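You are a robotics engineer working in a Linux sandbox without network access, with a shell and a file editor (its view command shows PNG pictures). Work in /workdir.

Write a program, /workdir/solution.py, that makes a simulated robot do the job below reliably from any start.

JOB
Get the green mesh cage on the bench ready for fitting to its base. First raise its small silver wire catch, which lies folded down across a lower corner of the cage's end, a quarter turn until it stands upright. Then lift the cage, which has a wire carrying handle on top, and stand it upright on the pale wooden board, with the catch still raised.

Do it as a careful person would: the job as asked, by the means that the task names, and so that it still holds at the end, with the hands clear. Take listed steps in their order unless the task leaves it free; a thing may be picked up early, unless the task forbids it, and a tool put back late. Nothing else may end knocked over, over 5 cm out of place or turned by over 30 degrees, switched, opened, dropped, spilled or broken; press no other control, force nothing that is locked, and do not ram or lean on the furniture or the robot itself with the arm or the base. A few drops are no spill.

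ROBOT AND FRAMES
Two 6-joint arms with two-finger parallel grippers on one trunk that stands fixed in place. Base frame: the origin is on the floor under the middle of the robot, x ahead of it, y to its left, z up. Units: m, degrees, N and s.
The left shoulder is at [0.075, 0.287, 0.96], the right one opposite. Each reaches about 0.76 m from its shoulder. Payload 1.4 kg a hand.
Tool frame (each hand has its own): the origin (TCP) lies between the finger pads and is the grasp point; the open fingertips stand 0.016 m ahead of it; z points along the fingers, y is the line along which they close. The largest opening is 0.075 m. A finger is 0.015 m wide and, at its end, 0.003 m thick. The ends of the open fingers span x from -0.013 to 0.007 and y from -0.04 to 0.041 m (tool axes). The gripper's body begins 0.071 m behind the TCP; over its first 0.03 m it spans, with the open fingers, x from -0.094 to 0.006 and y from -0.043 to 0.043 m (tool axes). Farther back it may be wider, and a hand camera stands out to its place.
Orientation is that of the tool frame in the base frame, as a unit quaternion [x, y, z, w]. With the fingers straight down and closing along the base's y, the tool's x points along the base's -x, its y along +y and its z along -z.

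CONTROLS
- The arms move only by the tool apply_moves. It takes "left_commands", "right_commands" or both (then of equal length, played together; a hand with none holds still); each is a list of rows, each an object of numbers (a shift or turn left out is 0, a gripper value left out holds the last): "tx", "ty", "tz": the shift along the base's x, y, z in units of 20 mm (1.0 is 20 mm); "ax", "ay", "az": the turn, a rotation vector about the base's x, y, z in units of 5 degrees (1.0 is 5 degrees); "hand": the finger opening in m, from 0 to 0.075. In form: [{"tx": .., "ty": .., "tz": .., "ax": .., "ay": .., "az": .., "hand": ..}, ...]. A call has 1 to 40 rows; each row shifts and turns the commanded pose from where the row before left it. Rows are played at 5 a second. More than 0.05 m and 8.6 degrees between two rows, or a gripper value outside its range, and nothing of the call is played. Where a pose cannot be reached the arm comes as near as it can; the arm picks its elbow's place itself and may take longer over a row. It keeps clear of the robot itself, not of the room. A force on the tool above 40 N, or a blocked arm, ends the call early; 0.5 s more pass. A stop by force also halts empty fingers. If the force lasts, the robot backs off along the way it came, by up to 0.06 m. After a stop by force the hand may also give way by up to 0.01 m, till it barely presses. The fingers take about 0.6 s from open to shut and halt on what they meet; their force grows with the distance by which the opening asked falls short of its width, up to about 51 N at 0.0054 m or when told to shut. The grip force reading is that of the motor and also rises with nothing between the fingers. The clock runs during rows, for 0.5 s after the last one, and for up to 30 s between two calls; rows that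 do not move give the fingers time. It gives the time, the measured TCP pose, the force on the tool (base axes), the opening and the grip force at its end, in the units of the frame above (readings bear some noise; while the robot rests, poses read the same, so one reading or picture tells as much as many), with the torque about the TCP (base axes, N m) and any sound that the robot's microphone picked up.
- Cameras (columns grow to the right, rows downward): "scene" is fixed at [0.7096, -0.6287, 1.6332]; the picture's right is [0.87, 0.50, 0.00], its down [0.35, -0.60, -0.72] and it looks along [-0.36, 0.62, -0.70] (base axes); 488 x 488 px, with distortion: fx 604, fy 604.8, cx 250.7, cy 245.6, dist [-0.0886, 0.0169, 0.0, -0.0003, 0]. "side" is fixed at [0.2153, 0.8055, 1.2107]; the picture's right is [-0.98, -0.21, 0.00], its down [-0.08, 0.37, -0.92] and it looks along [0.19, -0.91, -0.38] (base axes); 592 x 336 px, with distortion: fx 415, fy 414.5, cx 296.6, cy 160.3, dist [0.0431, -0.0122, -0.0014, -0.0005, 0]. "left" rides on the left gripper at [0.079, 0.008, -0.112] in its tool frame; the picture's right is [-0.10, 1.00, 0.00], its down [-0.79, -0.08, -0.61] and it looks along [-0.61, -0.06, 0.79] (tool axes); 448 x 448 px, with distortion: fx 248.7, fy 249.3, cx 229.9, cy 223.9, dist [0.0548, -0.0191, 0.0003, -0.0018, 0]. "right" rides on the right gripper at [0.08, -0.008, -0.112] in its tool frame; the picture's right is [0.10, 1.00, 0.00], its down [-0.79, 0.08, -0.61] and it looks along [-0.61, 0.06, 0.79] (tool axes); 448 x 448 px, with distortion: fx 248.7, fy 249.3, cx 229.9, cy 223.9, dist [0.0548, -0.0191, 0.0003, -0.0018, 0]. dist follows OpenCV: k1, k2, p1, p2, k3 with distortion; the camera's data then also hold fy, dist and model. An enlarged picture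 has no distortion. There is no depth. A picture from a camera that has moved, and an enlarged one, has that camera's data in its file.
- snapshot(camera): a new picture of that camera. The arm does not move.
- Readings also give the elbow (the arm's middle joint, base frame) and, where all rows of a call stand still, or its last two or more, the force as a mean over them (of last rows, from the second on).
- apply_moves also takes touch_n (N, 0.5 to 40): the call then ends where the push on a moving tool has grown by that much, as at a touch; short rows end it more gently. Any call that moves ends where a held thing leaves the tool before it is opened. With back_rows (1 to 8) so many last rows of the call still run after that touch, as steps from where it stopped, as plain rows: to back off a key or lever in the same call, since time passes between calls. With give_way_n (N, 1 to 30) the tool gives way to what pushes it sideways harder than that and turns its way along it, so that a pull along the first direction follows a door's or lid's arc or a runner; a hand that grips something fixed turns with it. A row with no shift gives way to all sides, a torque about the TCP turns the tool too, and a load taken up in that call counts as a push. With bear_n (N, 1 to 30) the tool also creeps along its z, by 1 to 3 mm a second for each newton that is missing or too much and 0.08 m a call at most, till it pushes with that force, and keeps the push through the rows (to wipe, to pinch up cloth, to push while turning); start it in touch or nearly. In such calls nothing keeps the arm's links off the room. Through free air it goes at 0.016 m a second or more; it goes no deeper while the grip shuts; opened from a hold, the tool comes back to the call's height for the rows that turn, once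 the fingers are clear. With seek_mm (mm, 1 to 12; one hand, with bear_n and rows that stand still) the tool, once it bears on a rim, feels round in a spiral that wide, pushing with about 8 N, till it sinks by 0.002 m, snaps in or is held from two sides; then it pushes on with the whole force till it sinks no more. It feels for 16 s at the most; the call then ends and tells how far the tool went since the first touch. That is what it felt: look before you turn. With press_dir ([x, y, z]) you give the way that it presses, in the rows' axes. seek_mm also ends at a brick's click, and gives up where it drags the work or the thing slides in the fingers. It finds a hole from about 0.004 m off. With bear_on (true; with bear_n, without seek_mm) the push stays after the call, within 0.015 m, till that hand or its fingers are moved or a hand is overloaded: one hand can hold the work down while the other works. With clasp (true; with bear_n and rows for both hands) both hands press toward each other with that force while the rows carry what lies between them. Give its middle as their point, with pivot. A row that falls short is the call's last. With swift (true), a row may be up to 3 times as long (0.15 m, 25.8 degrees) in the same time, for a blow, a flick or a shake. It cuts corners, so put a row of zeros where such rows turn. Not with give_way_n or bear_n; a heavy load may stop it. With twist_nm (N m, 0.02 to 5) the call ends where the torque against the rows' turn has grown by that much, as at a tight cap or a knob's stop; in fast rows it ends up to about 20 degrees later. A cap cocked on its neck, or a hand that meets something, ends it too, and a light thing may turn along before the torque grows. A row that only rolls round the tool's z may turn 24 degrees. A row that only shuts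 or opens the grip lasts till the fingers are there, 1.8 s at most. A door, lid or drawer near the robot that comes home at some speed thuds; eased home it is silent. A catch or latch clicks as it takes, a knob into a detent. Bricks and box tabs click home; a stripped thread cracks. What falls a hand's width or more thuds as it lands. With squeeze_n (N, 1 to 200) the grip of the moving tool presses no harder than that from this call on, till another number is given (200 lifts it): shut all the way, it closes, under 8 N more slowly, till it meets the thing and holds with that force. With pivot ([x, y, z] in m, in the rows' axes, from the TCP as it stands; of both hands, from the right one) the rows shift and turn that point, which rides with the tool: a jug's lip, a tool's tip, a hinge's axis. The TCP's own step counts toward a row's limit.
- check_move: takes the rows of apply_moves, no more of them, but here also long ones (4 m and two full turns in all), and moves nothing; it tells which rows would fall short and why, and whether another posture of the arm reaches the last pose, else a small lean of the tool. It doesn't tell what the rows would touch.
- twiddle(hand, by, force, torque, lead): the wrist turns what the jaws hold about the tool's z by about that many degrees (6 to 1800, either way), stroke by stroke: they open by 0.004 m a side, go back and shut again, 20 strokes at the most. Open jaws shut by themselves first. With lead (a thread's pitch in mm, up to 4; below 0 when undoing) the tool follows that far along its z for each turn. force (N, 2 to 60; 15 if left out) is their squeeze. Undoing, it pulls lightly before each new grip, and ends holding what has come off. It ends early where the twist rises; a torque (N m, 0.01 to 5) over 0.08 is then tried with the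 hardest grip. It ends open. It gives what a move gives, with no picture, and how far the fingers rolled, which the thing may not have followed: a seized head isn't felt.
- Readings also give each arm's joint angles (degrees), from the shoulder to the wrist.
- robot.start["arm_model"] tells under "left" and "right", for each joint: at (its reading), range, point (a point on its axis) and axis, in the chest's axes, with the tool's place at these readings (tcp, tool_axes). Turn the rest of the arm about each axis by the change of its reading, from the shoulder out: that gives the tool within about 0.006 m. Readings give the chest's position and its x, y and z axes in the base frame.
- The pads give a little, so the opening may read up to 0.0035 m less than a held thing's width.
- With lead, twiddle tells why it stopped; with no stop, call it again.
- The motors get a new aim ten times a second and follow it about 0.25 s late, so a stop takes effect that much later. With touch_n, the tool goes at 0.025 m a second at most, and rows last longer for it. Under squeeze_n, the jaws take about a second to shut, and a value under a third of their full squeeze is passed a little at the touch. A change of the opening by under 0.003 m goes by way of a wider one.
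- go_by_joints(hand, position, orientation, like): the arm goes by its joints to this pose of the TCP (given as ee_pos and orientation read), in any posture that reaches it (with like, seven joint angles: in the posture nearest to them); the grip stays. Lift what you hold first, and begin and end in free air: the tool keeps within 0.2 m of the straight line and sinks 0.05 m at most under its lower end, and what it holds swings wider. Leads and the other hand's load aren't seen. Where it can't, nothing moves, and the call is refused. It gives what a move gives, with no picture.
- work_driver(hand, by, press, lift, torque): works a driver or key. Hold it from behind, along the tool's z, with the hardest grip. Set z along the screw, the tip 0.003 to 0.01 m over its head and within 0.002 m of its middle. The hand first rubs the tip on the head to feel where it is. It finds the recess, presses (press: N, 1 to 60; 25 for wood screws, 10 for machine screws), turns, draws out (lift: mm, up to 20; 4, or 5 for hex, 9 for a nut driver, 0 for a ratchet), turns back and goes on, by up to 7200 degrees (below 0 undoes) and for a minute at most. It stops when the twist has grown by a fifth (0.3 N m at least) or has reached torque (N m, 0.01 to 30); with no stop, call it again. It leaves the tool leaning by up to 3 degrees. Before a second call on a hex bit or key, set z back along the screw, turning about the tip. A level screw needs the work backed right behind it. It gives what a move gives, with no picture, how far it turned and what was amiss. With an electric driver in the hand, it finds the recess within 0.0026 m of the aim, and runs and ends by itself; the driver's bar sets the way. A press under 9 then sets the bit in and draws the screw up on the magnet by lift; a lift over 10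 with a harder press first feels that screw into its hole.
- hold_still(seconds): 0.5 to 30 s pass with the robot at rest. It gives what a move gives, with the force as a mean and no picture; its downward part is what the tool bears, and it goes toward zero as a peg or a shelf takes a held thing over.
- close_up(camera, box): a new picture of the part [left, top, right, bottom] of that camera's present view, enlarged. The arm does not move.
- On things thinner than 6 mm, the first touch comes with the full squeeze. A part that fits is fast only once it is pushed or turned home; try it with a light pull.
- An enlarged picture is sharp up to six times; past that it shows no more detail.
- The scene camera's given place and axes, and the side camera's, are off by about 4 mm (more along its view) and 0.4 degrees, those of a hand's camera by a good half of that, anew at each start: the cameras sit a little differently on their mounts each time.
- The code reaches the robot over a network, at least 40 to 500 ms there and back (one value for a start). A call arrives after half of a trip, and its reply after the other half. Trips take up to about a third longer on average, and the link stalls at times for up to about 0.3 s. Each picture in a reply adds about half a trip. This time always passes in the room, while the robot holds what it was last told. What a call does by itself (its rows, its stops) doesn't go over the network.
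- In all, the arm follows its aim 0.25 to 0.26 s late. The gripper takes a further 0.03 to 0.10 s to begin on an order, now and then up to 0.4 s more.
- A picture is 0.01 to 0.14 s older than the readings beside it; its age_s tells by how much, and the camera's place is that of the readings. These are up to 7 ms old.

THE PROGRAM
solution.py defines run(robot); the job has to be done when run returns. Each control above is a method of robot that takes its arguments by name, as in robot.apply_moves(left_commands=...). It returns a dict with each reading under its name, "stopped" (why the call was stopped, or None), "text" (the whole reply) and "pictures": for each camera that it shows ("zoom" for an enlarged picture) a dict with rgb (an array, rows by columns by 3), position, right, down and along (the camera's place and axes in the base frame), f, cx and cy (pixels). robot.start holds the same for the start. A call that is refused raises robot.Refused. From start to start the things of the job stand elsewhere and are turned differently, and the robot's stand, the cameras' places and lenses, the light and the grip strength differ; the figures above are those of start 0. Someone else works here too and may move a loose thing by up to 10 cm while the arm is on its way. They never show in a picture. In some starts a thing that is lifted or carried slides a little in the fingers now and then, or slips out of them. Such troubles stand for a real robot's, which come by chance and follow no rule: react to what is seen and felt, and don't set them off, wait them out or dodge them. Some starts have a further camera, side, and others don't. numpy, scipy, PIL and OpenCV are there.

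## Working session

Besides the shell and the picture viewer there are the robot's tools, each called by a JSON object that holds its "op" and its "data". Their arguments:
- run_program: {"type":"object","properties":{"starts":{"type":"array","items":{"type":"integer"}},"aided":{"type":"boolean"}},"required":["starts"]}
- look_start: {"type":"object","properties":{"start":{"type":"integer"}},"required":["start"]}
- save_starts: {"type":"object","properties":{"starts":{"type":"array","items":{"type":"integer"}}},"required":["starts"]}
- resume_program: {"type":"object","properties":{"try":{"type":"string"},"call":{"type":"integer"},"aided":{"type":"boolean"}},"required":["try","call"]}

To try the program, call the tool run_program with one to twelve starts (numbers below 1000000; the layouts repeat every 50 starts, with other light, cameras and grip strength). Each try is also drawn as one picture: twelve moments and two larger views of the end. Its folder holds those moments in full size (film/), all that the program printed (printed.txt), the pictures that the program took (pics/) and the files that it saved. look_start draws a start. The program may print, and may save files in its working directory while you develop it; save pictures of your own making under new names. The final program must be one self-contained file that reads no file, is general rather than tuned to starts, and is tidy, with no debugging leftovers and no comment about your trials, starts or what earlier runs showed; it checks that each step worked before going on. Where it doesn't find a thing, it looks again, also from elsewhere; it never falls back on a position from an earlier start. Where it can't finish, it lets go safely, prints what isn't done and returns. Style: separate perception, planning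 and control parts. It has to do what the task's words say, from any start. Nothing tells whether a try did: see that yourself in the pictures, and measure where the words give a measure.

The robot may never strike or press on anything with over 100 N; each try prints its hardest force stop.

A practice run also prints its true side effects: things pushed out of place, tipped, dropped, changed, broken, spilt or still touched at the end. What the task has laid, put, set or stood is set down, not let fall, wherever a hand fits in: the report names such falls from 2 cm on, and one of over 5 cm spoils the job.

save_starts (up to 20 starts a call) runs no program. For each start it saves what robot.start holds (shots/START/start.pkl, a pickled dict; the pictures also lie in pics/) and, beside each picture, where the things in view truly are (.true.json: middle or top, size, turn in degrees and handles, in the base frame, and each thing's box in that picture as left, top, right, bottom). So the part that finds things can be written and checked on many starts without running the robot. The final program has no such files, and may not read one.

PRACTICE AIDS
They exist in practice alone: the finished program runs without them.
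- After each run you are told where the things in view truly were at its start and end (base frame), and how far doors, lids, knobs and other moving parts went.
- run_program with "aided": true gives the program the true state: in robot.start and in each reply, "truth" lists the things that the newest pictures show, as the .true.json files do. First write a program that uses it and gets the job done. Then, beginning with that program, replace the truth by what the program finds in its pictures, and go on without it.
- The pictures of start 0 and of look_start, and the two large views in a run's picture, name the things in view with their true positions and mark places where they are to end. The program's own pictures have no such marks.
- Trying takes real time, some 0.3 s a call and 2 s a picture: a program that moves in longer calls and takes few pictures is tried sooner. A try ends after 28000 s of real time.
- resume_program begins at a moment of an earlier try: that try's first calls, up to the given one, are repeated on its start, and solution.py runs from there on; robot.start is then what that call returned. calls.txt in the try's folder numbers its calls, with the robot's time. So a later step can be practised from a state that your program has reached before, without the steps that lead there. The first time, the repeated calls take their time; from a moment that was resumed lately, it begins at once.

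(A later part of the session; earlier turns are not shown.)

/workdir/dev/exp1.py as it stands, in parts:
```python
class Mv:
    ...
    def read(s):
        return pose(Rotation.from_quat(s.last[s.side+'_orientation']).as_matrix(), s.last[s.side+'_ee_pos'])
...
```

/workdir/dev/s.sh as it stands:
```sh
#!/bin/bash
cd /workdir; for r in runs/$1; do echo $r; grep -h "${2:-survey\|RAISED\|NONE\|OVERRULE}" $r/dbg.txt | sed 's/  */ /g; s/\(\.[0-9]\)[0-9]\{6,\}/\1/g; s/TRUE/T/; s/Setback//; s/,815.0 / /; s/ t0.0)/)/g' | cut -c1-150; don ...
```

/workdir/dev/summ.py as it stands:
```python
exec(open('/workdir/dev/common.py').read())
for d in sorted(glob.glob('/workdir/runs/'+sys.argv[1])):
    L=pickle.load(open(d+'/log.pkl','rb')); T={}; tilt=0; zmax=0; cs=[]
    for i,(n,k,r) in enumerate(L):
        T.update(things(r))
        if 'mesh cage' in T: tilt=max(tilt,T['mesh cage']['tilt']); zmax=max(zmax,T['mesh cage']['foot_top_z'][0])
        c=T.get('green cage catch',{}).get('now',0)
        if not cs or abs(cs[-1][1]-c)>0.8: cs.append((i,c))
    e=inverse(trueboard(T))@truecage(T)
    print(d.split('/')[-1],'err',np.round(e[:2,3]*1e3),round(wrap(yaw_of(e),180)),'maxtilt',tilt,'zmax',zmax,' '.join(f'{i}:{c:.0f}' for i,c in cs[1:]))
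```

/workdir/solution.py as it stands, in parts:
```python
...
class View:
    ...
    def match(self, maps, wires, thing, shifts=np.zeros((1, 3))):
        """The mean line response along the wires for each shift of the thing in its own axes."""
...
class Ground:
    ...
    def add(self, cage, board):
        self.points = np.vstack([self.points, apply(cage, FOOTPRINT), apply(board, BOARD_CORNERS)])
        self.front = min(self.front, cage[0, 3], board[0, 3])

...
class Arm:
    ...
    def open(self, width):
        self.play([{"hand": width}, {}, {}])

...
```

```bash
cd /workdir; python dev/summ.py '020*'; dev/s.sh '020*' 'RAISED\|NONE\|OVERRULE'; for r in 160 163 165; do grep -B4 -A22 -m1 "slid" runs/020_start$r/dbg.txt | grep -v "sight_\|glimpse [lr] e0... d[0-3] " | sed 's/  */ /g; s/TRUE/T/' | cut -c1-150; echo; done
```

```text
020_start107 err [-3.  0.] 0 maxtilt 5 zmax 0.843 81:27 83:56 86:54 102:56 104:90
020_start114 err [ 1. -0.] 0 maxtilt 3 zmax 0.838 97:27 99:55 101:56 118:54 120:90
020_start151 err [-1.  1.] 0 maxtilt 3 zmax 0.835 32:24 55:25 57:57 59:90
020_start152 err [4. 1.] 0 maxtilt 3 zmax 0.834 28:27 47:23 49:57 51:90
020_start153 err [-1.  1.] 0 maxtilt 3 zmax 0.833 96:24 98:51 100:50 117:48 119:68 121:90
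020_start157 err [-2.  0.] 0 maxtilt 3 zmax 0.843 81:27 83:57 86:50 113:46 115:68 117:90
020_start158 err [ 0. -2.] 0 maxtilt 2 zmax 0.833 79:27 81:56 102:90
020_start160 err [ 3. -1.] 0 maxtilt 8 zmax 0.834 71:28 73:29 90:26 92:60 94:90
020_start162 err [-2.  0.] 0 maxtilt 2 zmax 0.842 100:28 102:55 120:90
020_start163 err [-0. -3.] 0 maxtilt 3 zmax 0.84 29:34 47:34 49:61 51:90
020_start165 err [0. 0.] 0 maxtilt 5 zmax 0.835 70:24 89:57 91:90
020_start168 err [ 1. -2.] 0 maxtilt 2 zmax 0.84 77:24 79:51 101:52 103:90
runs/020_start107
runs/020_start114
#71 glimpse NONE T [0.531, -0.086] z0.8 y-167.0 t0 c-0.0
#71 poise RAISED ("the left hand's camera does not see the cage where it should be") T [0.531, -0.086] z0.8 y-167.0 t0 c-0.0
runs/020_start151
runs/020_start152
runs/020_start153
#18 carry RAISED ('the cage is not where it was') T [0.39, -0.054] z0.8 y72.0 t0 c-0.0
runs/020_start157
#92 OVERRULE 50.0 0.52 0.22 58->50 T [0.513, -0.121] z0.8 y-177.0 t0 c50.1
runs/020_start158
runs/020_start160
#137 tote RAISED ('the cage has slid in the fingers') T [0.431, -0.033] z0.799 y-6.0 t8 c90.0
#156 carry RAISED ('the cage has slid in the fingers') T [0.421, -0.114] z0.8 y-12.0 t0 c90.0
runs/020_start162
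#16 poise RAISED ('the cage is not where it was') T [0.46, -0.083] z0.8 y37.0 t0 c-0.0
#18 carry RAISED ('the cage is not where it was') T [0.46, -0.083] z0.8 y37.0 t0 c-0.0
runs/020_start163
#95 tote RAISED ('the cage has slid in the fingers') T [0.531, 0.027] z0.811 y-101.0 t3 c90.0
#114 carry RAISED ('the cage has slid in the fingers') T [0.532, 0.102] z0.815 y-83.0 t0 c90.0
runs/020_start165
#143 tote RAISED ('the cage has slid in the fingers') T [0.442, 0.129] z0.831 y-2.0 t2 c90.0
#159 carry RAISED ('the cage has slid in the fingers') T [0.431, 0.213] z0.815 y4.0 t0 c90.0
runs/020_start168
#134 tote goal(413,-123,836.0 y-13.8 t0.0) got(413,-122,829.2 y-13.9 t1.1) o0.0027 sl36 T [0.416, -0.12] z0.827 y-14.0 t1 c90.0
#136 glimpse l e0.50 d20 r8.5 tip[ -5.1 3.9 140.2] o0.0027 sl59 T [0.431, -0.033] z0.799 y-6.0 t8 c90.0
#137 tote RAISED Setback('the cage has slid in the fingers') T [0.431, -0.033] z0.799 y-6.0 t8 c90.0
#140 tote goal(418,-23,836.0 y-6.4 t0.0) got(419,-24,835.3 y-6.3 t0.7) o0.0027 sl59 T [0.421, -0.021] z0.833 y-6.0 t1 c90.0
#143 tote goal(418,-115,831.0 y-12.4 t0.0) got(422,-109,832.7 y-12.0 t0.9) o0.0027 sl59 T [0.422, -0.103] z0.831 y-12.0 t1 c90.0
#145 watch_board (448,152,815.0 y1.8 t0.0)
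#148 tote goal(418,-115,813.0 y-12.4 t0.0) got(417,-115,816.6 y-12.4 t0.3) o0.0027 sl60 T [0.419, -0.111] z0.816 y-12.0 t0 c90.0
#151 tote goal(418,-115,807.0 y-12.4 t0.0) got(419,-118,810.0 y-12.4 t0.1) o0.0027 sl60 T [0.421, -0.114] z0.809 y-12.0 t0 c90.0
#154 tote goal(419,-118,798.0 y-12.4 t0.0) got(419,-118,800.5 y-12.4 t0.1) o0.0027 sl60 T [0.421, -0.114] z0.8 y-12.0 t0 c90.0
#156 carry RAISED Setback('the cage has slid in the fingers') T [0.421, -0.114] z0.8 y-12.0 t0 c90.0
#163 read_catch 90.0 0.36 0.20 88->88 T [0.421, -0.114] z0.8 y-12.0 t0 c90.0

#92 tote goal(490,-71,831.0 y-115.6 t0.0) got(486,-80,830.9 y-116.6 t0.9) o0.0027 sl54 T [0.489, -0.078] z0.829 y-116.0 t1 c90.0
#94 glimpse r e0.46 d23 r2.8 tip[ 4.2 -4.9 141.4] o0.0027 sl50 T [0.531, 0.027] z0.811 y-101.0 t3 c90.0
#95 tote RAISED Setback('the cage has slid in the fingers') T [0.531, 0.027] z0.811 y-101.0 t3 c90.0
#98 tote goal(530,31,836.0 y-101.1 t0.0) got(528,33,834.4 y-100.6 t0.4) o0.0027 sl40 T [0.53, 0.035] z0.833 y-100.0 t0 c90.0
#101 tote goal(534,99,831.0 y-83.0 t0.0) got(541,95,828.8 y-82.2 t0.9) o0.0027 sl19 T [0.54, 0.1] z0.827 y-82.0 t1 c90.0
#103 watch_board (534,99,815.0 y97.0 t0.0)
#106 tote goal(534,99,828.0 y-83.0 t0.0) got(533,100,820.9 y-82.3 t0.6) o0.0027 sl21 T [0.534, 0.104] z0.82 y-82.0 t0 c90.0
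#109 tote goal(534,99,822.0 y-83.0 t0.0) got(532,98,816.3 y-82.8 t0.6) o0.0027 sl22 T [0.533, 0.102] z0.815 y-83.0 t1 c90.0
#112 tote goal(532,98,813.0 y-82.8 t0.0) got(532,98,815.1 y-82.8 t0.1) o0.0027 sl24 T [0.533, 0.102] z0.815 y-83.0 t0 c90.0
#114 carry RAISED Setback('the cage has slid in the fingers') T [0.532, 0.102] z0.815 y-83.0 t0 c90.0
#121 read_catch 90.0 0.47 0.37 88->88 T [0.532, 0.102] z0.815 y-83.0 t0 c90.0

#140 tote goal(457,40,831.0 y-9.4 t0.0) got(457,41,834.4 y-9.0 t0.1) o0.0026 sl52 T [0.455, 0.039] z0.834 y-9.0 t0 c90.0
#142 glimpse l e0.51 d8 r2.5 tip[ 11.4 21.2 123.3] o0.0026 sl50 T [0.442, 0.129] z0.831 y-2.0 t2 c90.0
#143 tote RAISED Setback('the cage has slid in the fingers') T [0.442, 0.129] z0.831 y-2.0 t2 c90.0
#146 tote goal(433,215,831.0 y3.5 t0.0) got(431,216,832.3 y3.5 t0.3) o0.0026 sl39 T [0.429, 0.214] z0.832 y4.0 t0 c90.0
#148 watch_board (433,215,815.0 y3.5 t0.0)
#151 tote goal(433,215,828.0 y3.5 t0.0) got(433,215,832.8 y3.5 t0.6) o0.0026 sl38 T [0.43, 0.214] z0.832 y4.0 t1 c90.0
#154 tote goal(433,215,822.0 y3.5 t0.0) got(435,215,823.8 y3.5 t0.4) o0.0026 sl38 T [0.432, 0.213] z0.823 y4.0 t0 c90.0
#157 tote goal(435,215,813.0 y3.5 t0.0) got(434,214,814.8 y3.3 t0.1) o0.0026 sl36 T [0.432, 0.213] z0.815 y4.0 t0 c90.0
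#159 carry RAISED Setback('the cage has slid in the fingers') T [0.431, 0.213] z0.815 y4.0 t0 c90.0
#167 read_catch 90.0 0.36 0.19 89->89 T [0.431, 0.213] z0.815 y4.0 t0 c90.0
#168 survey cage(434,215,814.4 y3.3 t0.0) board(433,215,815.0 y3.5 t0.0) angle 89.0000000000129 T [0.431, 0.213] z0.815 y4.0 t0 c90.0
cpu 142.958337898
```

```bash
cd /workdir && cat src/*.py > solution.py && python -m pyflakes solution.py 2>&1 | head; python -m pycodestyle --max-line-length=120 solution.py 2>&1 | head; awk 'length>118 {print FILENAME": "FNR}' solution.py; python - <<'E'
import re,ast,collections
s=open('/workdir/solution.py').read(); t=ast.parse(s)
c=collections.Counter(re.findall(r'[A-Za-z_]\w*',s))
names=set()
for n in ast.walk(t):
    if isinstance(n,(ast.FunctionDef,ast.ClassDef)): names.add(n.name)
    if isinstance(n,ast.Name) and isinstance(n.ctx,ast.Store): names.add(n.id)
    if isinstance(n,ast.Attribute) and isinstance(n.ctx,ast.Store): names.add(n.attr)
print('once:',[n for n in names if c[n]==1])
for f in ast.walk(t):
    if isinstance(f,ast.FunctionDef):
        st={n.id for n in ast.walk(f) if isinstance(n,ast.Name) and isinstance(n.ctx,ast.Store)}|{a.arg for a in f.args.args}
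        ld={n.id for n in ast.walk(f) if isinstance(n,ast.Name) and isinstance(n.ctx,ast.Load)}
        if st-ld-{'_','self'}: print(f.name,st-ld-{'_','self'})
import builtins
allst=names|{a.arg for f in ast.walk(t) if isinstance(f,(ast.FunctionDef,ast.Lambda)) for a in f.args.args+[x for x in (f.args.vararg,f.args.kwarg) if x]}
print('undefined?',{n.id for n in ast.walk(t) if isinstance(n,ast.Name)}-allst-set(dir(builtins)))
L=s.split('\n')
for i,l in enumerate(L):
    if re.match(r'(def |class |@|# ====)',l) and i>2 and not L[i-1].startswith(('@','#')) and (L[i-1] or L[i-2] or not L[i-3]): print('blank',i+1,l[:50])
print(len(L), repr(s[-60:]))
E
grep -n "#" solution.py | grep -v "====\|----"
```

```text
python3.13: No module named pyflakes
python3.13: No module named pycodestyle
once: []
undefined? {'refusal', 'Rotation', 'itertools', 'setback', 'dataclasses', 'ndimage', 'np', 'cv2', 'functools', 'ConvexHull', 'collections'}
blank 18 # ================================================
blank 788 class ArmModel:
blank 1219 class Setback(Exception):
1733 ' "Done: the catch is raised and the cage is on the board.")\n'
19:# Geometry: poses are 4 x 4 matrices; lengths in metres, angles in degrees
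105:# The things. Cage frame: origin in the middle of its floor, y from the flap to the back, z up.
106:# Board frame: origin in the middle of its top, y along its length.
127:# A finger at several depths z of the tool frame: (z, x of its sloping back, thickness).
213:# Perception
785:# Planning
888:BACK_OF_BENCH = Box(pose(), (0.6, -1, 0), (2, 1, BENCH_Z + 0.2))  # other things may stand there
1136:        self.front = np.inf  # a thing whose middle is nearer to the robot might tip off the bench's edge
1216:# Control
1343:        self.sighted = {}  # the cage as each hand camera last saw it, in the frame of that arm's readings
1344:        self.gripped_at = None  # where the handle lay between the jaws, in the tool frame
```

{"op": "run_program", "data": {"starts": [20,21,22,23,24,25,26,27,28,29,30,31]}}

```text
start 20: the program ran to its end; ended at 415 s after 199 calls; force stops 0; side effects: none; picture: runs/021_start20/film.png
truly, at the start (base frame, m): green cage catch middle [0.543, -0.234, 0.83], turned to -0.0 degrees (shut 0.0, open 90.0); mesh cage middle [0.474, -0.124, 0.869], turned 10.0 degrees; cage base board middle [0.398, 0.218, 0.807], turned 96.0 degrees; green cage flap middle [0.491, -0.238, 0.852], turned to -0.0 degrees (shut 0.0, open 230.0); bottle cap middle [0.689, -0.281, 0.995], turned -70.0 degrees; water bottle middle [0.689, -0.281, 0.899], turned -70.0 degrees; wire frame middle [0.713, -0.281, 0.808], turned -92.0 degrees; wire frame middle [0.717, -0.28, 0.812], turned -92.0 degrees; wire frame middle [0.713, -0.277, 0.801], turned -91.0 degrees; wire frame middle [0.721, -0.277, 0.81], turned -84.0 degrees; wire frame middle [0.723, -0.272, 0.814], turned -84.0 degrees; wire frame middle [0.718, -0.282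, 0.805], turned -91.0 degrees; wire frame middle [0.72, -0.27, 0.803], turned -84.0 degrees; wire frame middle [0.725, -0.278, 0.807], turned -84.0 degrees
truly, at the end (base frame, m): green cage catch middle [0.478, 0.104, 0.861], turned to 90.0 degrees (shut 0.0, open 90.0); mesh cage middle [0.401, 0.217, 0.884], turned 6.0 degrees; cage base board middle [0.398, 0.218, 0.807], turned 96.0 degrees
truly, parts that move: green cage catch turns from 0 (shut) to 90 (open) degrees: -0 at the start, -0 to 90 on the way, 90 at the end; green cage flap turns from 0 (shut) to 230 (open) degrees: -0 at the start, -0 to 2.6 on the way, 0 at the end; long-nose pliers handle turns from 0 (shut) to 30 (open) degrees: 0 at the start, 0 to 0 on the way, 0 at the end
The catch is out of reach where the cage stands; turning the cage to face an arm.
Setback: the right arm stopped: stopped in row 10 (right hand): the held thing left the tool; the commanded pose is now the measured one.
The catch is out of reach where the cage stands; turning the cage to face an arm.
Done: the catch is raised and the cage is on the board.

start 21: the program ran to its end; ended at 528 s after 281 calls; force stops 0; side effects: none; picture: runs/021_start21/film.png
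truly, at the start (base frame, m): green cage catch middle [0.364, -0.074, 0.83], turned to -0.0 degrees (shut 0.0, open 90.0); mesh cage middle [0.493, -0.053, 0.869], turned -103.0 degrees; cage base board middle [0.434, 0.255, 0.807], turned -90.0 degrees; green cage flap middle [0.381, -0.024, 0.852], turned to -0.0 degrees (shut 0.0, open 230.0)
truly, at the end (base frame, m): green cage catch middle [0.505, 0.133, 0.861], turned to 90.0 degrees (shut 0.0, open 90.0); mesh cage middle [0.439, 0.253, 0.884], turned 1.0 degrees; cage base board middle [0.434, 0.255, 0.807], turned -90.0 degrees
truly, parts that move: green cage catch turns from 0 (shut) to 90 (open) degrees: -0 at the start, -0 to 90 on the way, 90 at the end; green cage flap turns from 0 (shut) to 230 (open) degrees: -0 at the start, -0 to 0.3 on the way, -0 at the end; long-nose pliers handle turns from 0 (shut) to 30 (open) degrees: 0 at the start, 0 to 0 on the way, 0 at the end; row of wire ends turns from 0 (shut) to 100 (open) degrees: -0 at the start, -0 to -0 on the way, -0 at the end; row of wire tips turns from 0 (shut) to 120 (open) degrees: -0 at the start, -0 to -0 on the way, -0 at the end; row of wire tips turns from 0 (shut) to 120 (open) degrees: -0 at the start, -0 to -0 on the way, -0 at the end; row of wire ends turns from 0 (shut) to 100 (open) degrees: 0 at the start, 0 to 0 on the way, 0 at the end; row of wire ends turns from 0 (shut) to 100 (open) degrees: -0 at the start, -0 to -0 on the way, -0 at the end
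The catch is out of reach where the cage stands; turning the cage to face an arm.
Setback: the cage has slid in the fingers.
The catch is out of reach where the cage stands; turning the cage to face an arm.
Setback: the cage has slid in the fingers.
The catch is out of reach where the cage stands; turning the cage to face an arm.
Done: the catch is raised and the cage is on the board.

start 22: the program ran to its end; ended at 335 s after 171 calls; force stops 0; side effects: none; picture: runs/021_start22/film.png
truly, at the start (base frame, m): green cage catch middle [0.537, -0.216, 0.83], turned to -0.0 degrees (shut 0.0, open 90.0); mesh cage middle [0.568, -0.089, 0.869], turned -36.0 degrees; cage base board middle [0.53, 0.14, 0.807], turned 0.0 degrees; green cage flap middle [0.497, -0.181, 0.852], turned to -0.0 degrees (shut 0.0, open 230.0); bottle cap middle [0.739, -0.331, 0.995], turned -70.0 degrees
truly, at the end (base frame, m): green cage catch middle [0.402, 0.074, 0.861], turned to 90.0 degrees (shut 0.0, open 90.0); mesh cage middle [0.524, 0.138, 0.884], turned -90.0 degrees; cage base board middle [0.53, 0.14, 0.807], turned 0.0 degrees
truly, parts that move: green cage catch turns from 0 (shut) to 90 (open) degrees: -0 at the start, -0 to 90 on the way, 90 at the end; green cage flap turns from 0 (shut) to 230 (open) degrees: -0 at the start, -0 to 1 on the way, 0.9 at the end; long-nose pliers handle turns from 0 (shut) to 30 (open) degrees: 0 at the start, 0 to 0 on the way, 0 at the end
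The catch is out of reach where the cage stands; turning the cage to face an arm.
Done: the catch is raised and the cage is on the board.

start 23: the program ran to its end; ended at 233 s after 121 calls; force stops 0; side effects: none; picture: runs/021_start23/film.png
truly, at the start (base frame, m): green cage catch middle [0.446, 0.048, 0.83], turned to -0.0 degrees (shut 0.0, open 90.0); mesh cage middle [0.49, -0.075, 0.869], turned 178.0 degrees; cage base board middle [0.437, 0.137, 0.807], turned 178.0 degrees; green cage flap middle [0.498, 0.041, 0.852], turned to -0.0 degrees (shut 0.0, open 230.0)
truly, at the end (base frame, m): green cage catch middle [0.312, 0.072, 0.861], turned to 90.0 degrees (shut 0.0, open 90.0); mesh cage middle [0.435, 0.134, 0.884], turned -92.0 degrees; cage base board middle [0.437, 0.137, 0.807], turned 178.0 degrees
truly, parts that move: green cage catch turns from 0 (shut) to 90 (open) degrees: -0 at the start, -0 to 90 on the way, 90 at the end; green cage flap turns from 0 (shut) to 230 (open) degrees: -0 at the start, -0 to 0.8 on the way, 0.5 at the end; long-nose pliers handle turns from 0 (shut) to 30 (open) degrees: 0 at the start, 0 to 0 on the way, 0 at the end
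Done: the catch is raised and the cage is on the board.

start 24: the program ran to its end; ended at 294 s after 175 calls; force stops 0; side effects: none; picture: runs/021_start24/film.png
truly, at the start (base frame, m): green cage catch middle [0.487, -0.229, 0.83], turned to -0.0 degrees (shut 0.0, open 90.0); mesh cage middle [0.416, -0.12, 0.869], turned 11.0 degrees; cage base board middle [0.537, 0.161, 0.807], turned -175.0 degrees; green cage flap middle [0.435, -0.234, 0.852], turned to -0.0 degrees (shut 0.0, open 230.0); bottle cap middle [0.689, -0.331, 0.995], turned -70.0 degrees; water bottle middle [0.689, -0.331, 0.899], turned -70.0 degrees; wire frame middle [0.713, -0.331, 0.808], turned -92.0 degrees; wire frame middle [0.717, -0.33, 0.812], turned -92.0 degrees; wire frame middle [0.713, -0.327, 0.801], turned -91.0 degrees; wire frame middle [0.721, -0.327, 0.81], turned -84.0 degrees; wire frame middle [0.723, -0.322, 0.814], turned -84.0 degrees; wire frame middle [0.718, -0.332, 0.805], turned -91.0 degrees; wire frame middle [0.72, -0.32, 0.803], turned -84.0 degrees; wire frame middle [0.725, -0.328, 0.807], turned -84.0 degrees
truly, at the end (base frame, m): green cage catch middle [0.655, 0.242, 0.861], turned to 90.0 degrees (shut 0.0, open 90.0); mesh cage middle [0.541, 0.165, 0.884], turned 96.0 degrees; cage base board middle [0.537, 0.161, 0.807], turned -175.0 degrees
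truly, parts that move: green cage catch turns from 0 (shut) to 90 (open) degrees: -0 at the start, -0 to 90 on the way, 90 at the end; green cage flap turns from 0 (shut) to 230 (open) degrees: -0 at the start, -0 to 0.8 on the way, 0 at the end; long-nose pliers handle turns from 0 (shut) to 30 (open) degrees: 0 at the start, 0 to 0 on the way, 0 at the end
The catch is out of reach where the cage stands; turning the cage to face an arm.
Done: the catch is raised and the cage is on the board.

start 25: the program ran to its end; ended at 392 s after 204 calls; force stops 0; side effects: none; picture: runs/021_start25/film.png
truly, at the start (base frame, m): green cage catch middle [0.425, -0.085, 0.83], turned to -0.0 degrees (shut 0.0, open 90.0); mesh cage middle [0.371, -0.204, 0.869], turned 134.0 degrees; cage base board middle [0.369, 0.084, 0.807], turned -83.0 degrees; green cage flap middle [0.457, -0.126, 0.852], turned to -0.0 degrees (shut 0.0, open 230.0); bottle cap middle [0.639, -0.381, 0.995], turned -70.0 degrees; water bottle middle [0.639, -0.381, 0.899], turned -70.0 degrees; wire frame middle [0.663, -0.381, 0.808], turned -92.0 degrees; wire frame middle [0.667, -0.38, 0.812], turned -92.0 degrees
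truly, at the end (base frame, m): green cage catch middle [0.285, 0.197, 0.861], turned to 90.0 degrees (shut 0.0, open 90.0); mesh cage middle [0.365, 0.086, 0.884], turned -173.0 degrees; cage base board middle [0.369, 0.084, 0.807], turned -83.0 degrees; green cage flap middle [0.353, 0.201, 0.867], turned to -0.0 degrees (shut 0.0, open 230.0)
truly, parts that move: green cage catch turns from 0 (shut) to 90 (open) degrees: -0 at the start, -0 to 90 on the way, 90 at the end; green cage flap turns from 0 (shut) to 230 (open) degrees: -0 at the start, -0 to 0.4 on the way, -0 at the end; long-nose pliers handle turns from 0 (shut) to 30 (open) degrees: 0 at the start, 0 to 0 on the way, 0 at the end; row of wire tips turns from 0 (shut) to 120 (open) degrees: -0 at the start, -0 to -0 on the way, -0 at the end; row of wire tips turns from 0 (shut) to 120 (open) degrees: -0 at the start, -0 to -0 on the way, -0 at the end; row of wire tips turns from 0 (shut) to 120 (open) degrees: -0 at the start, -0 to -0 on the way, -0 at the end; row of wire tips turns from 0 (shut) to 120 (open) degrees: -0 at the start, -0 to -0 on the way, -0 at the end; row of wire tips turns from 0 (shut) to 120 (open) degrees: -0 at the start, -0 to -0 on the way, -0 at the end
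The catch is out of reach where the cage stands; turning the cage to face an arm.
Setback: the cage is not where it was.
The catch is out of reach where the cage stands; turning the cage to face an arm.
Done: the catch is raised and the cage is on the board.

start 26: the program ran to its end; ended at 417 s after 215 calls; force stops 0; side effects: none; picture: runs/021_start26/film.png
truly, at the start (base frame, m): green cage catch middle [0.443, -0.187, 0.83], turned to -0.0 degrees (shut 0.0, open 90.0); mesh cage middle [0.402, -0.064, 0.869], turned -4.0 degrees; cage base board middle [0.42, 0.178, 0.807], turned 167.0 degrees; green cage flap middle [0.391, -0.179, 0.852], turned to -0.0 degrees (shut 0.0, open 230.0)
truly, at the end (base frame, m): green cage catch middle [0.556, 0.217, 0.861], turned to 90.0 degrees (shut 0.0, open 90.0); mesh cage middle [0.423, 0.182, 0.884], turned 77.0 degrees; cage base board middle [0.421, 0.179, 0.807], turned 167.0 degrees
truly, parts that move: green cage catch turns from 0 (shut) to 90 (open) degrees: -0 at the start, -0 to 90 on the way, 90 at the end; green cage flap turns from 0 (shut) to 230 (open) degrees: -0 at the start, -0 to 1.9 on the way, 0 at the end; long-nose pliers handle turns from 0 (shut) to 30 (open) degrees: 0 at the start, 0 to 0 on the way, 0 at the end
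Setback: the left arm stopped: stopped in row 8 (left hand): the held thing left the tool; the commanded pose is now the measured one.
Setback: the cage has slid in the fingers.
Done: the catch is raised and the cage is on the board.

start 27: the program ran to its end; ended at 430 s after 208 calls; force stops 0; side effects: none; picture: runs/021_start27/film.png
truly, at the start (base frame, m): green cage catch middle [0.604, -0.211, 0.83], turned to -0.0 degrees (shut 0.0, open 90.0); mesh cage middle [0.601, -0.081, 0.869], turned -21.0 degrees; cage base board middle [0.473, 0.231, 0.807], turned -113.0 degrees; green cage flap middle [0.557, -0.188, 0.852], turned to -0.0 degrees (shut 0.0, open 230.0)
truly, at the end (base frame, m): green cage catch middle [0.489, 0.093, 0.861], turned to 89.4 degrees (shut 0.0, open 90.0); mesh cage middle [0.477, 0.23, 0.884], turned -23.0 degrees; cage base board middle [0.473, 0.231, 0.807], turned -113.0 degrees
truly, parts that move: green cage catch turns from 0 (shut) to 90 (open) degrees: -0 at the start, -0 to 90 on the way, 89.4 at the end; green cage flap turns from 0 (shut) to 230 (open) degrees: -0 at the start, -0 to 0.1 on the way, -0 at the end; long-nose pliers handle turns from 0 (shut) to 30 (open) degrees: 0 at the start, 0 to 0 on the way, 0 at the end
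The catch is out of reach where the cage stands; turning the cage to face an arm.
Setback: the cage is not where it was.
Done: the catch is raised and the cage is on the board.

start 28: the program ran to its end; ended at 371 s after 199 calls; force stops 0; side effects: none; picture: runs/021_start28/film.png
truly, at the start (base frame, m): green cage catch middle [0.438, -0.032, 0.83], turned to -0.0 degrees (shut 0.0, open 90.0); mesh cage middle [0.425, -0.161, 0.869], turned 152.0 degrees; cage base board middle [0.47, 0.093, 0.807], turned 165.0 degrees; green cage flap middle [0.481, -0.06, 0.852], turned to -0.0 degrees (shut 0.0, open 230.0); bottle cap middle [0.689, -0.331, 0.995], turned -70.0 degrees; water bottle middle [0.689, -0.331, 0.899], turned -70.0 degrees; wire frame middle [0.713, -0.331, 0.808], turned -92.0 degrees; wire frame middle [0.717, -0.33, 0.812], turned -92.0 degrees; wire frame middle [0.713, -0.327, 0.801], turned -91.0 degrees; wire frame middle [0.723, -0.322, 0.814], turned -84.0 degrees; wire frame middle [0.721, -0.327, 0.81], turned -84.0 degrees; wire frame middle [0.718, -0.332, 0.805], turned -91.0 degrees; wire frame middle [0.72, -0.32, 0.803], turned -84.0 degrees
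truly, at the end (base frame, m): green cage catch middle [0.333, 0.061, 0.861], turned to 90.0 degrees (shut 0.0, open 90.0); mesh cage middle [0.467, 0.092, 0.884], turned -105.0 degrees; cage base board middle [0.47, 0.093, 0.807], turned 165.0 degrees
truly, parts that move: green cage catch turns from 0 (shut) to 90 (open) degrees: -0 at the start, -0 to 90 on the way, 90 at the end; green cage flap turns from 0 (shut) to 230 (open) degrees: -0 at the start, -0 to 0.6 on the way, 0 at the end; long-nose pliers handle turns from 0 (shut) to 30 (open) degrees: 0 at the start, 0 to 0 on the way, 0 at the end; row of wire tips turns from 0 (shut) to 120 (open) degrees: -0 at the start, -0 to -0 on the way, -0 at the end; row of wire tips turns from 0 (shut) to 120 (open) degrees: -0 at the start, -0 to -0 on the way, -0 at the end; row of wire tips turns from 0 (shut) to 120 (open) degrees: -0 at the start, -0 to -0 on the way, -0 at the end; row of wire tips turns from 0 (shut) to 120 (open) degrees: -0 at the start, -0 to -0 on the way, -0 at the end
Setback: the cage has slid in the fingers.
Done: the catch is raised and the cage is on the board.

start 29: the program ran to its end; ended at 237 s after 127 calls; force stops 0; side effects: none; picture: runs/021_start29/film.png
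truly, at the start (base frame, m): green cage catch middle [0.49, -0.118, 0.83], turned to -0.0 degrees (shut 0.0, open 90.0); mesh cage middle [0.519, -0.245, 0.869], turned 171.0 degrees; cage base board middle [0.502, 0.097, 0.807], turned -1.0 degrees; green cage flap middle [0.541, -0.132, 0.852], turned to -0.0 degrees (shut 0.0, open 230.0)
truly, at the end (base frame, m): green cage catch middle [0.624, 0.162, 0.861], turned to 90.0 degrees (shut 0.0, open 90.0); mesh cage middle [0.502, 0.099, 0.884], turned 89.0 degrees; cage base board middle [0.502, 0.097, 0.807], turned -1.0 degrees
truly, parts that move: green cage catch turns from 0 (shut) to 90 (open) degrees: -0 at the start, -0 to 90 on the way, 90 at the end; green cage flap turns from 0 (shut) to 230 (open) degrees: -0 at the start, -0 to 0.8 on the way, -0 at the end; long-nose pliers handle turns from 0 (shut) to 30 (open) degrees: 0 at the start, 0 to 0 on the way, 0 at the end
Done: the catch is raised and the cage is on the board.

start 30: the program ran to its end; ended at 282 s after 130 calls; force stops 0; side effects: none; picture: runs/021_start30/film.png
truly, at the start (base frame, m): green cage catch middle [0.461, -0.204, 0.83], turned to -0.0 degrees (shut 0.0, open 90.0); mesh cage middle [0.432, -0.077, 0.869], turned -9.0 degrees; cage base board middle [0.43, 0.14, 0.807], turned 0.0 degrees; green cage flap middle [0.41, -0.191, 0.852], turned to -0.0 degrees (shut 0.0, open 230.0)
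truly, at the end (base frame, m): green cage catch middle [0.557, 0.209, 0.861], turned to 90.0 degrees (shut 0.0, open 90.0); mesh cage middle [0.436, 0.143, 0.884], turned 90.0 degrees; cage base board middle [0.43, 0.14, 0.807], turned 0.0 degrees
truly, parts that move: green cage catch turns from 0 (shut) to 90 (open) degrees: -0 at the start, -0 to 90 on the way, 90 at the end; green cage flap turns from 0 (shut) to 230 (open) degrees: -0 at the start, -0 to 0.1 on the way, -0 at the end; long-nose pliers handle turns from 0 (shut) to 30 (open) degrees: 0 at the start, 0 to 0 on the way, 0 at the end
Done: the catch is raised and the cage is on the board.

start 31: the program ran to its end; ended at 382 s after 179 calls; force stops 0; side effects: none; picture: runs/021_start31/film.png
truly, at the start (base frame, m): green cage catch middle [0.512, -0.124, 0.83], turned to -0.0 degrees (shut 0.0, open 90.0); mesh cage middle [0.382, -0.117, 0.869], turned 65.0 degrees; cage base board middle [0.404, 0.132, 0.807], turned 164.0 degrees; green cage flap middle [0.485, -0.169, 0.852], turned to -0.0 degrees (shut 0.0, open 230.0); bottle cap middle [0.639, -0.331, 0.995], turned -70.0 degrees; water bottle middle [0.639, -0.331, 0.899], turned -70.0 degrees; wire frame middle [0.663, -0.331, 0.808], turned -92.0 degrees; wire frame middle [0.667, -0.33, 0.812], turned -92.0 degrees; wire frame middle [0.663, -0.327, 0.801], turned -91.0 degrees; wire frame middle [0.673, -0.322, 0.814], turned -84.0 degrees; wire frame middle [0.671, -0.327, 0.81], turned -84.0 degrees; wire frame middle [0.668, -0.332, 0.805], turned -91.0 degrees; wire frame middle [0.67, -0.32, 0.803], turned -84.0 degrees; wire frame middle [0.675, -0.328, 0.807], turned -84.0 degrees
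truly, at the end (base frame, m): green cage catch middle [0.543, 0.166, 0.861], turned to 90.0 degrees (shut 0.0, open 90.0); mesh cage middle [0.409, 0.136, 0.884], turned 74.0 degrees; cage base board middle [0.404, 0.132, 0.807], turned 164.0 degrees
truly, parts that move: green cage catch turns from 0 (shut) to 90 (open) degrees: -0 at the start, -0 to 90 on the way, 90 at the end; green cage flap turns from 0 (shut) to 230 (open) degrees: -0 at the start, -0 to 0.6 on the way, -0 at the end; long-nose pliers handle turns from 0 (shut) to 30 (open) degrees: 0 at the start, 0 to 0 on the way, 0 at the end
The catch is out of reach where the cage stands; turning the cage to face an arm.
Done: the catch is raised and the cage is on the board.
```

View /workdir/runs/021_start26/film.png

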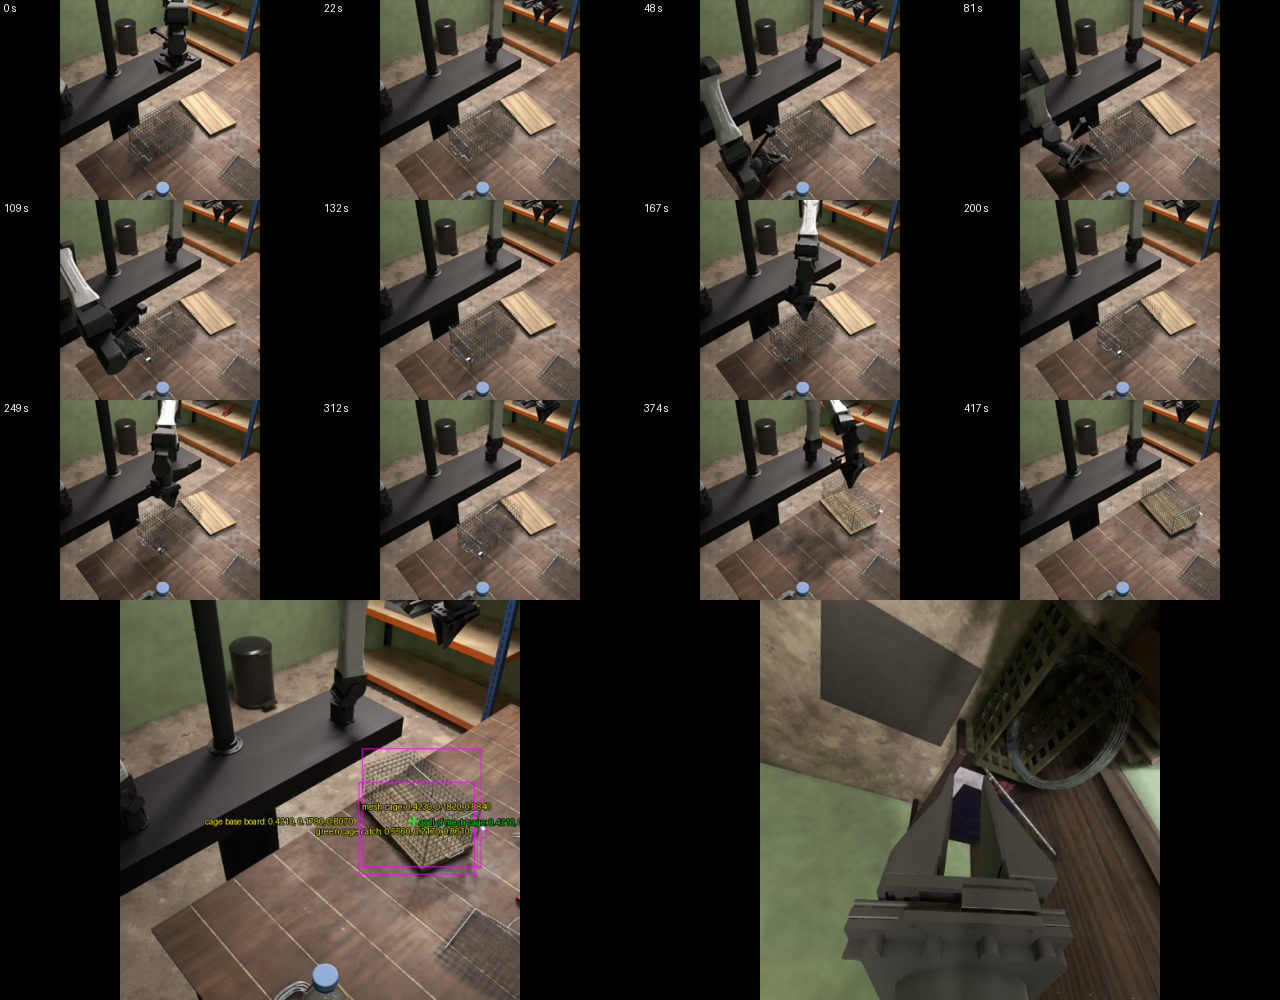

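View /workdir/runs/021_start20/film.png

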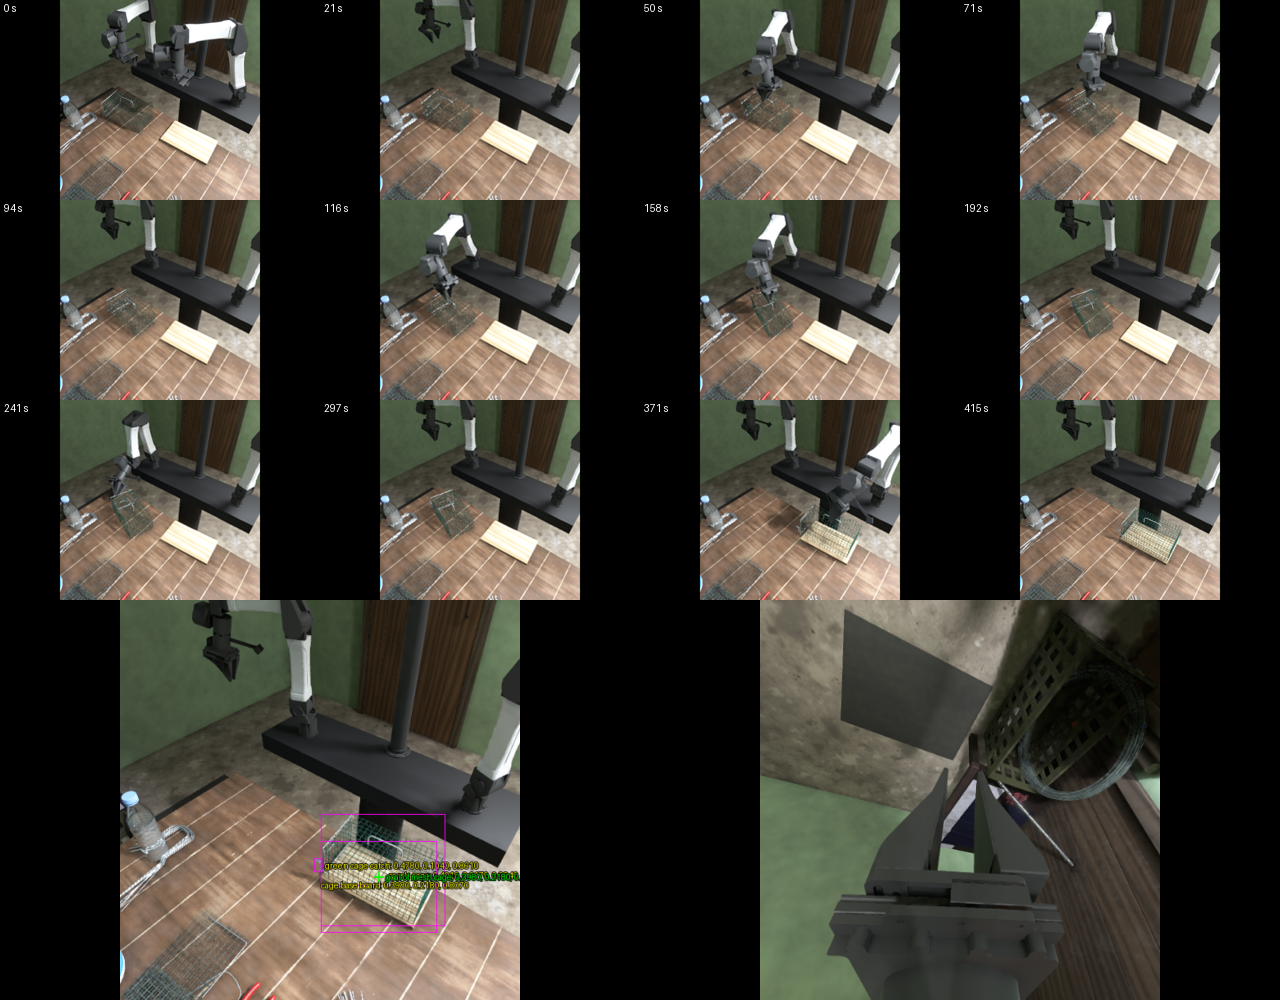

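```bash
cd /workdir; ls runs/021_start26 runs/021_start26/film; grep -n "left the tool" -B2 -A8 runs/021_start26/calls.txt | cut -c1-200; grep -n "left the tool" -B1 -A8 runs/021_start20/calls.txt | cut -c1-200; head -5 runs/021_start26/calls.txt; ls runs/021_start26/pics | head
```

```text
runs/021_start26:
calls.txt
film
film.png
pics
printed.txt
solution.py

runs/021_start26/film:
00_0s.png
01_22s.png
02_48s.png
03_81s.png
04_109s.png
05_132s.png
06_167s.png
07_200s.png
08_249s.png
09_312s.png
10_374s.png
11_417s.png
1 4.8 s apply_moves
2 7.8 s apply_moves
3 8.0 s snapshot
4 11.3 s close_up
5 14.1 s snapshot
000_left.json
000_left.png
000_right.json
000_right.png
000_scene.json
000_scene.png
000_side.json
000_side.png
004_scene.json
004_scene.png
```

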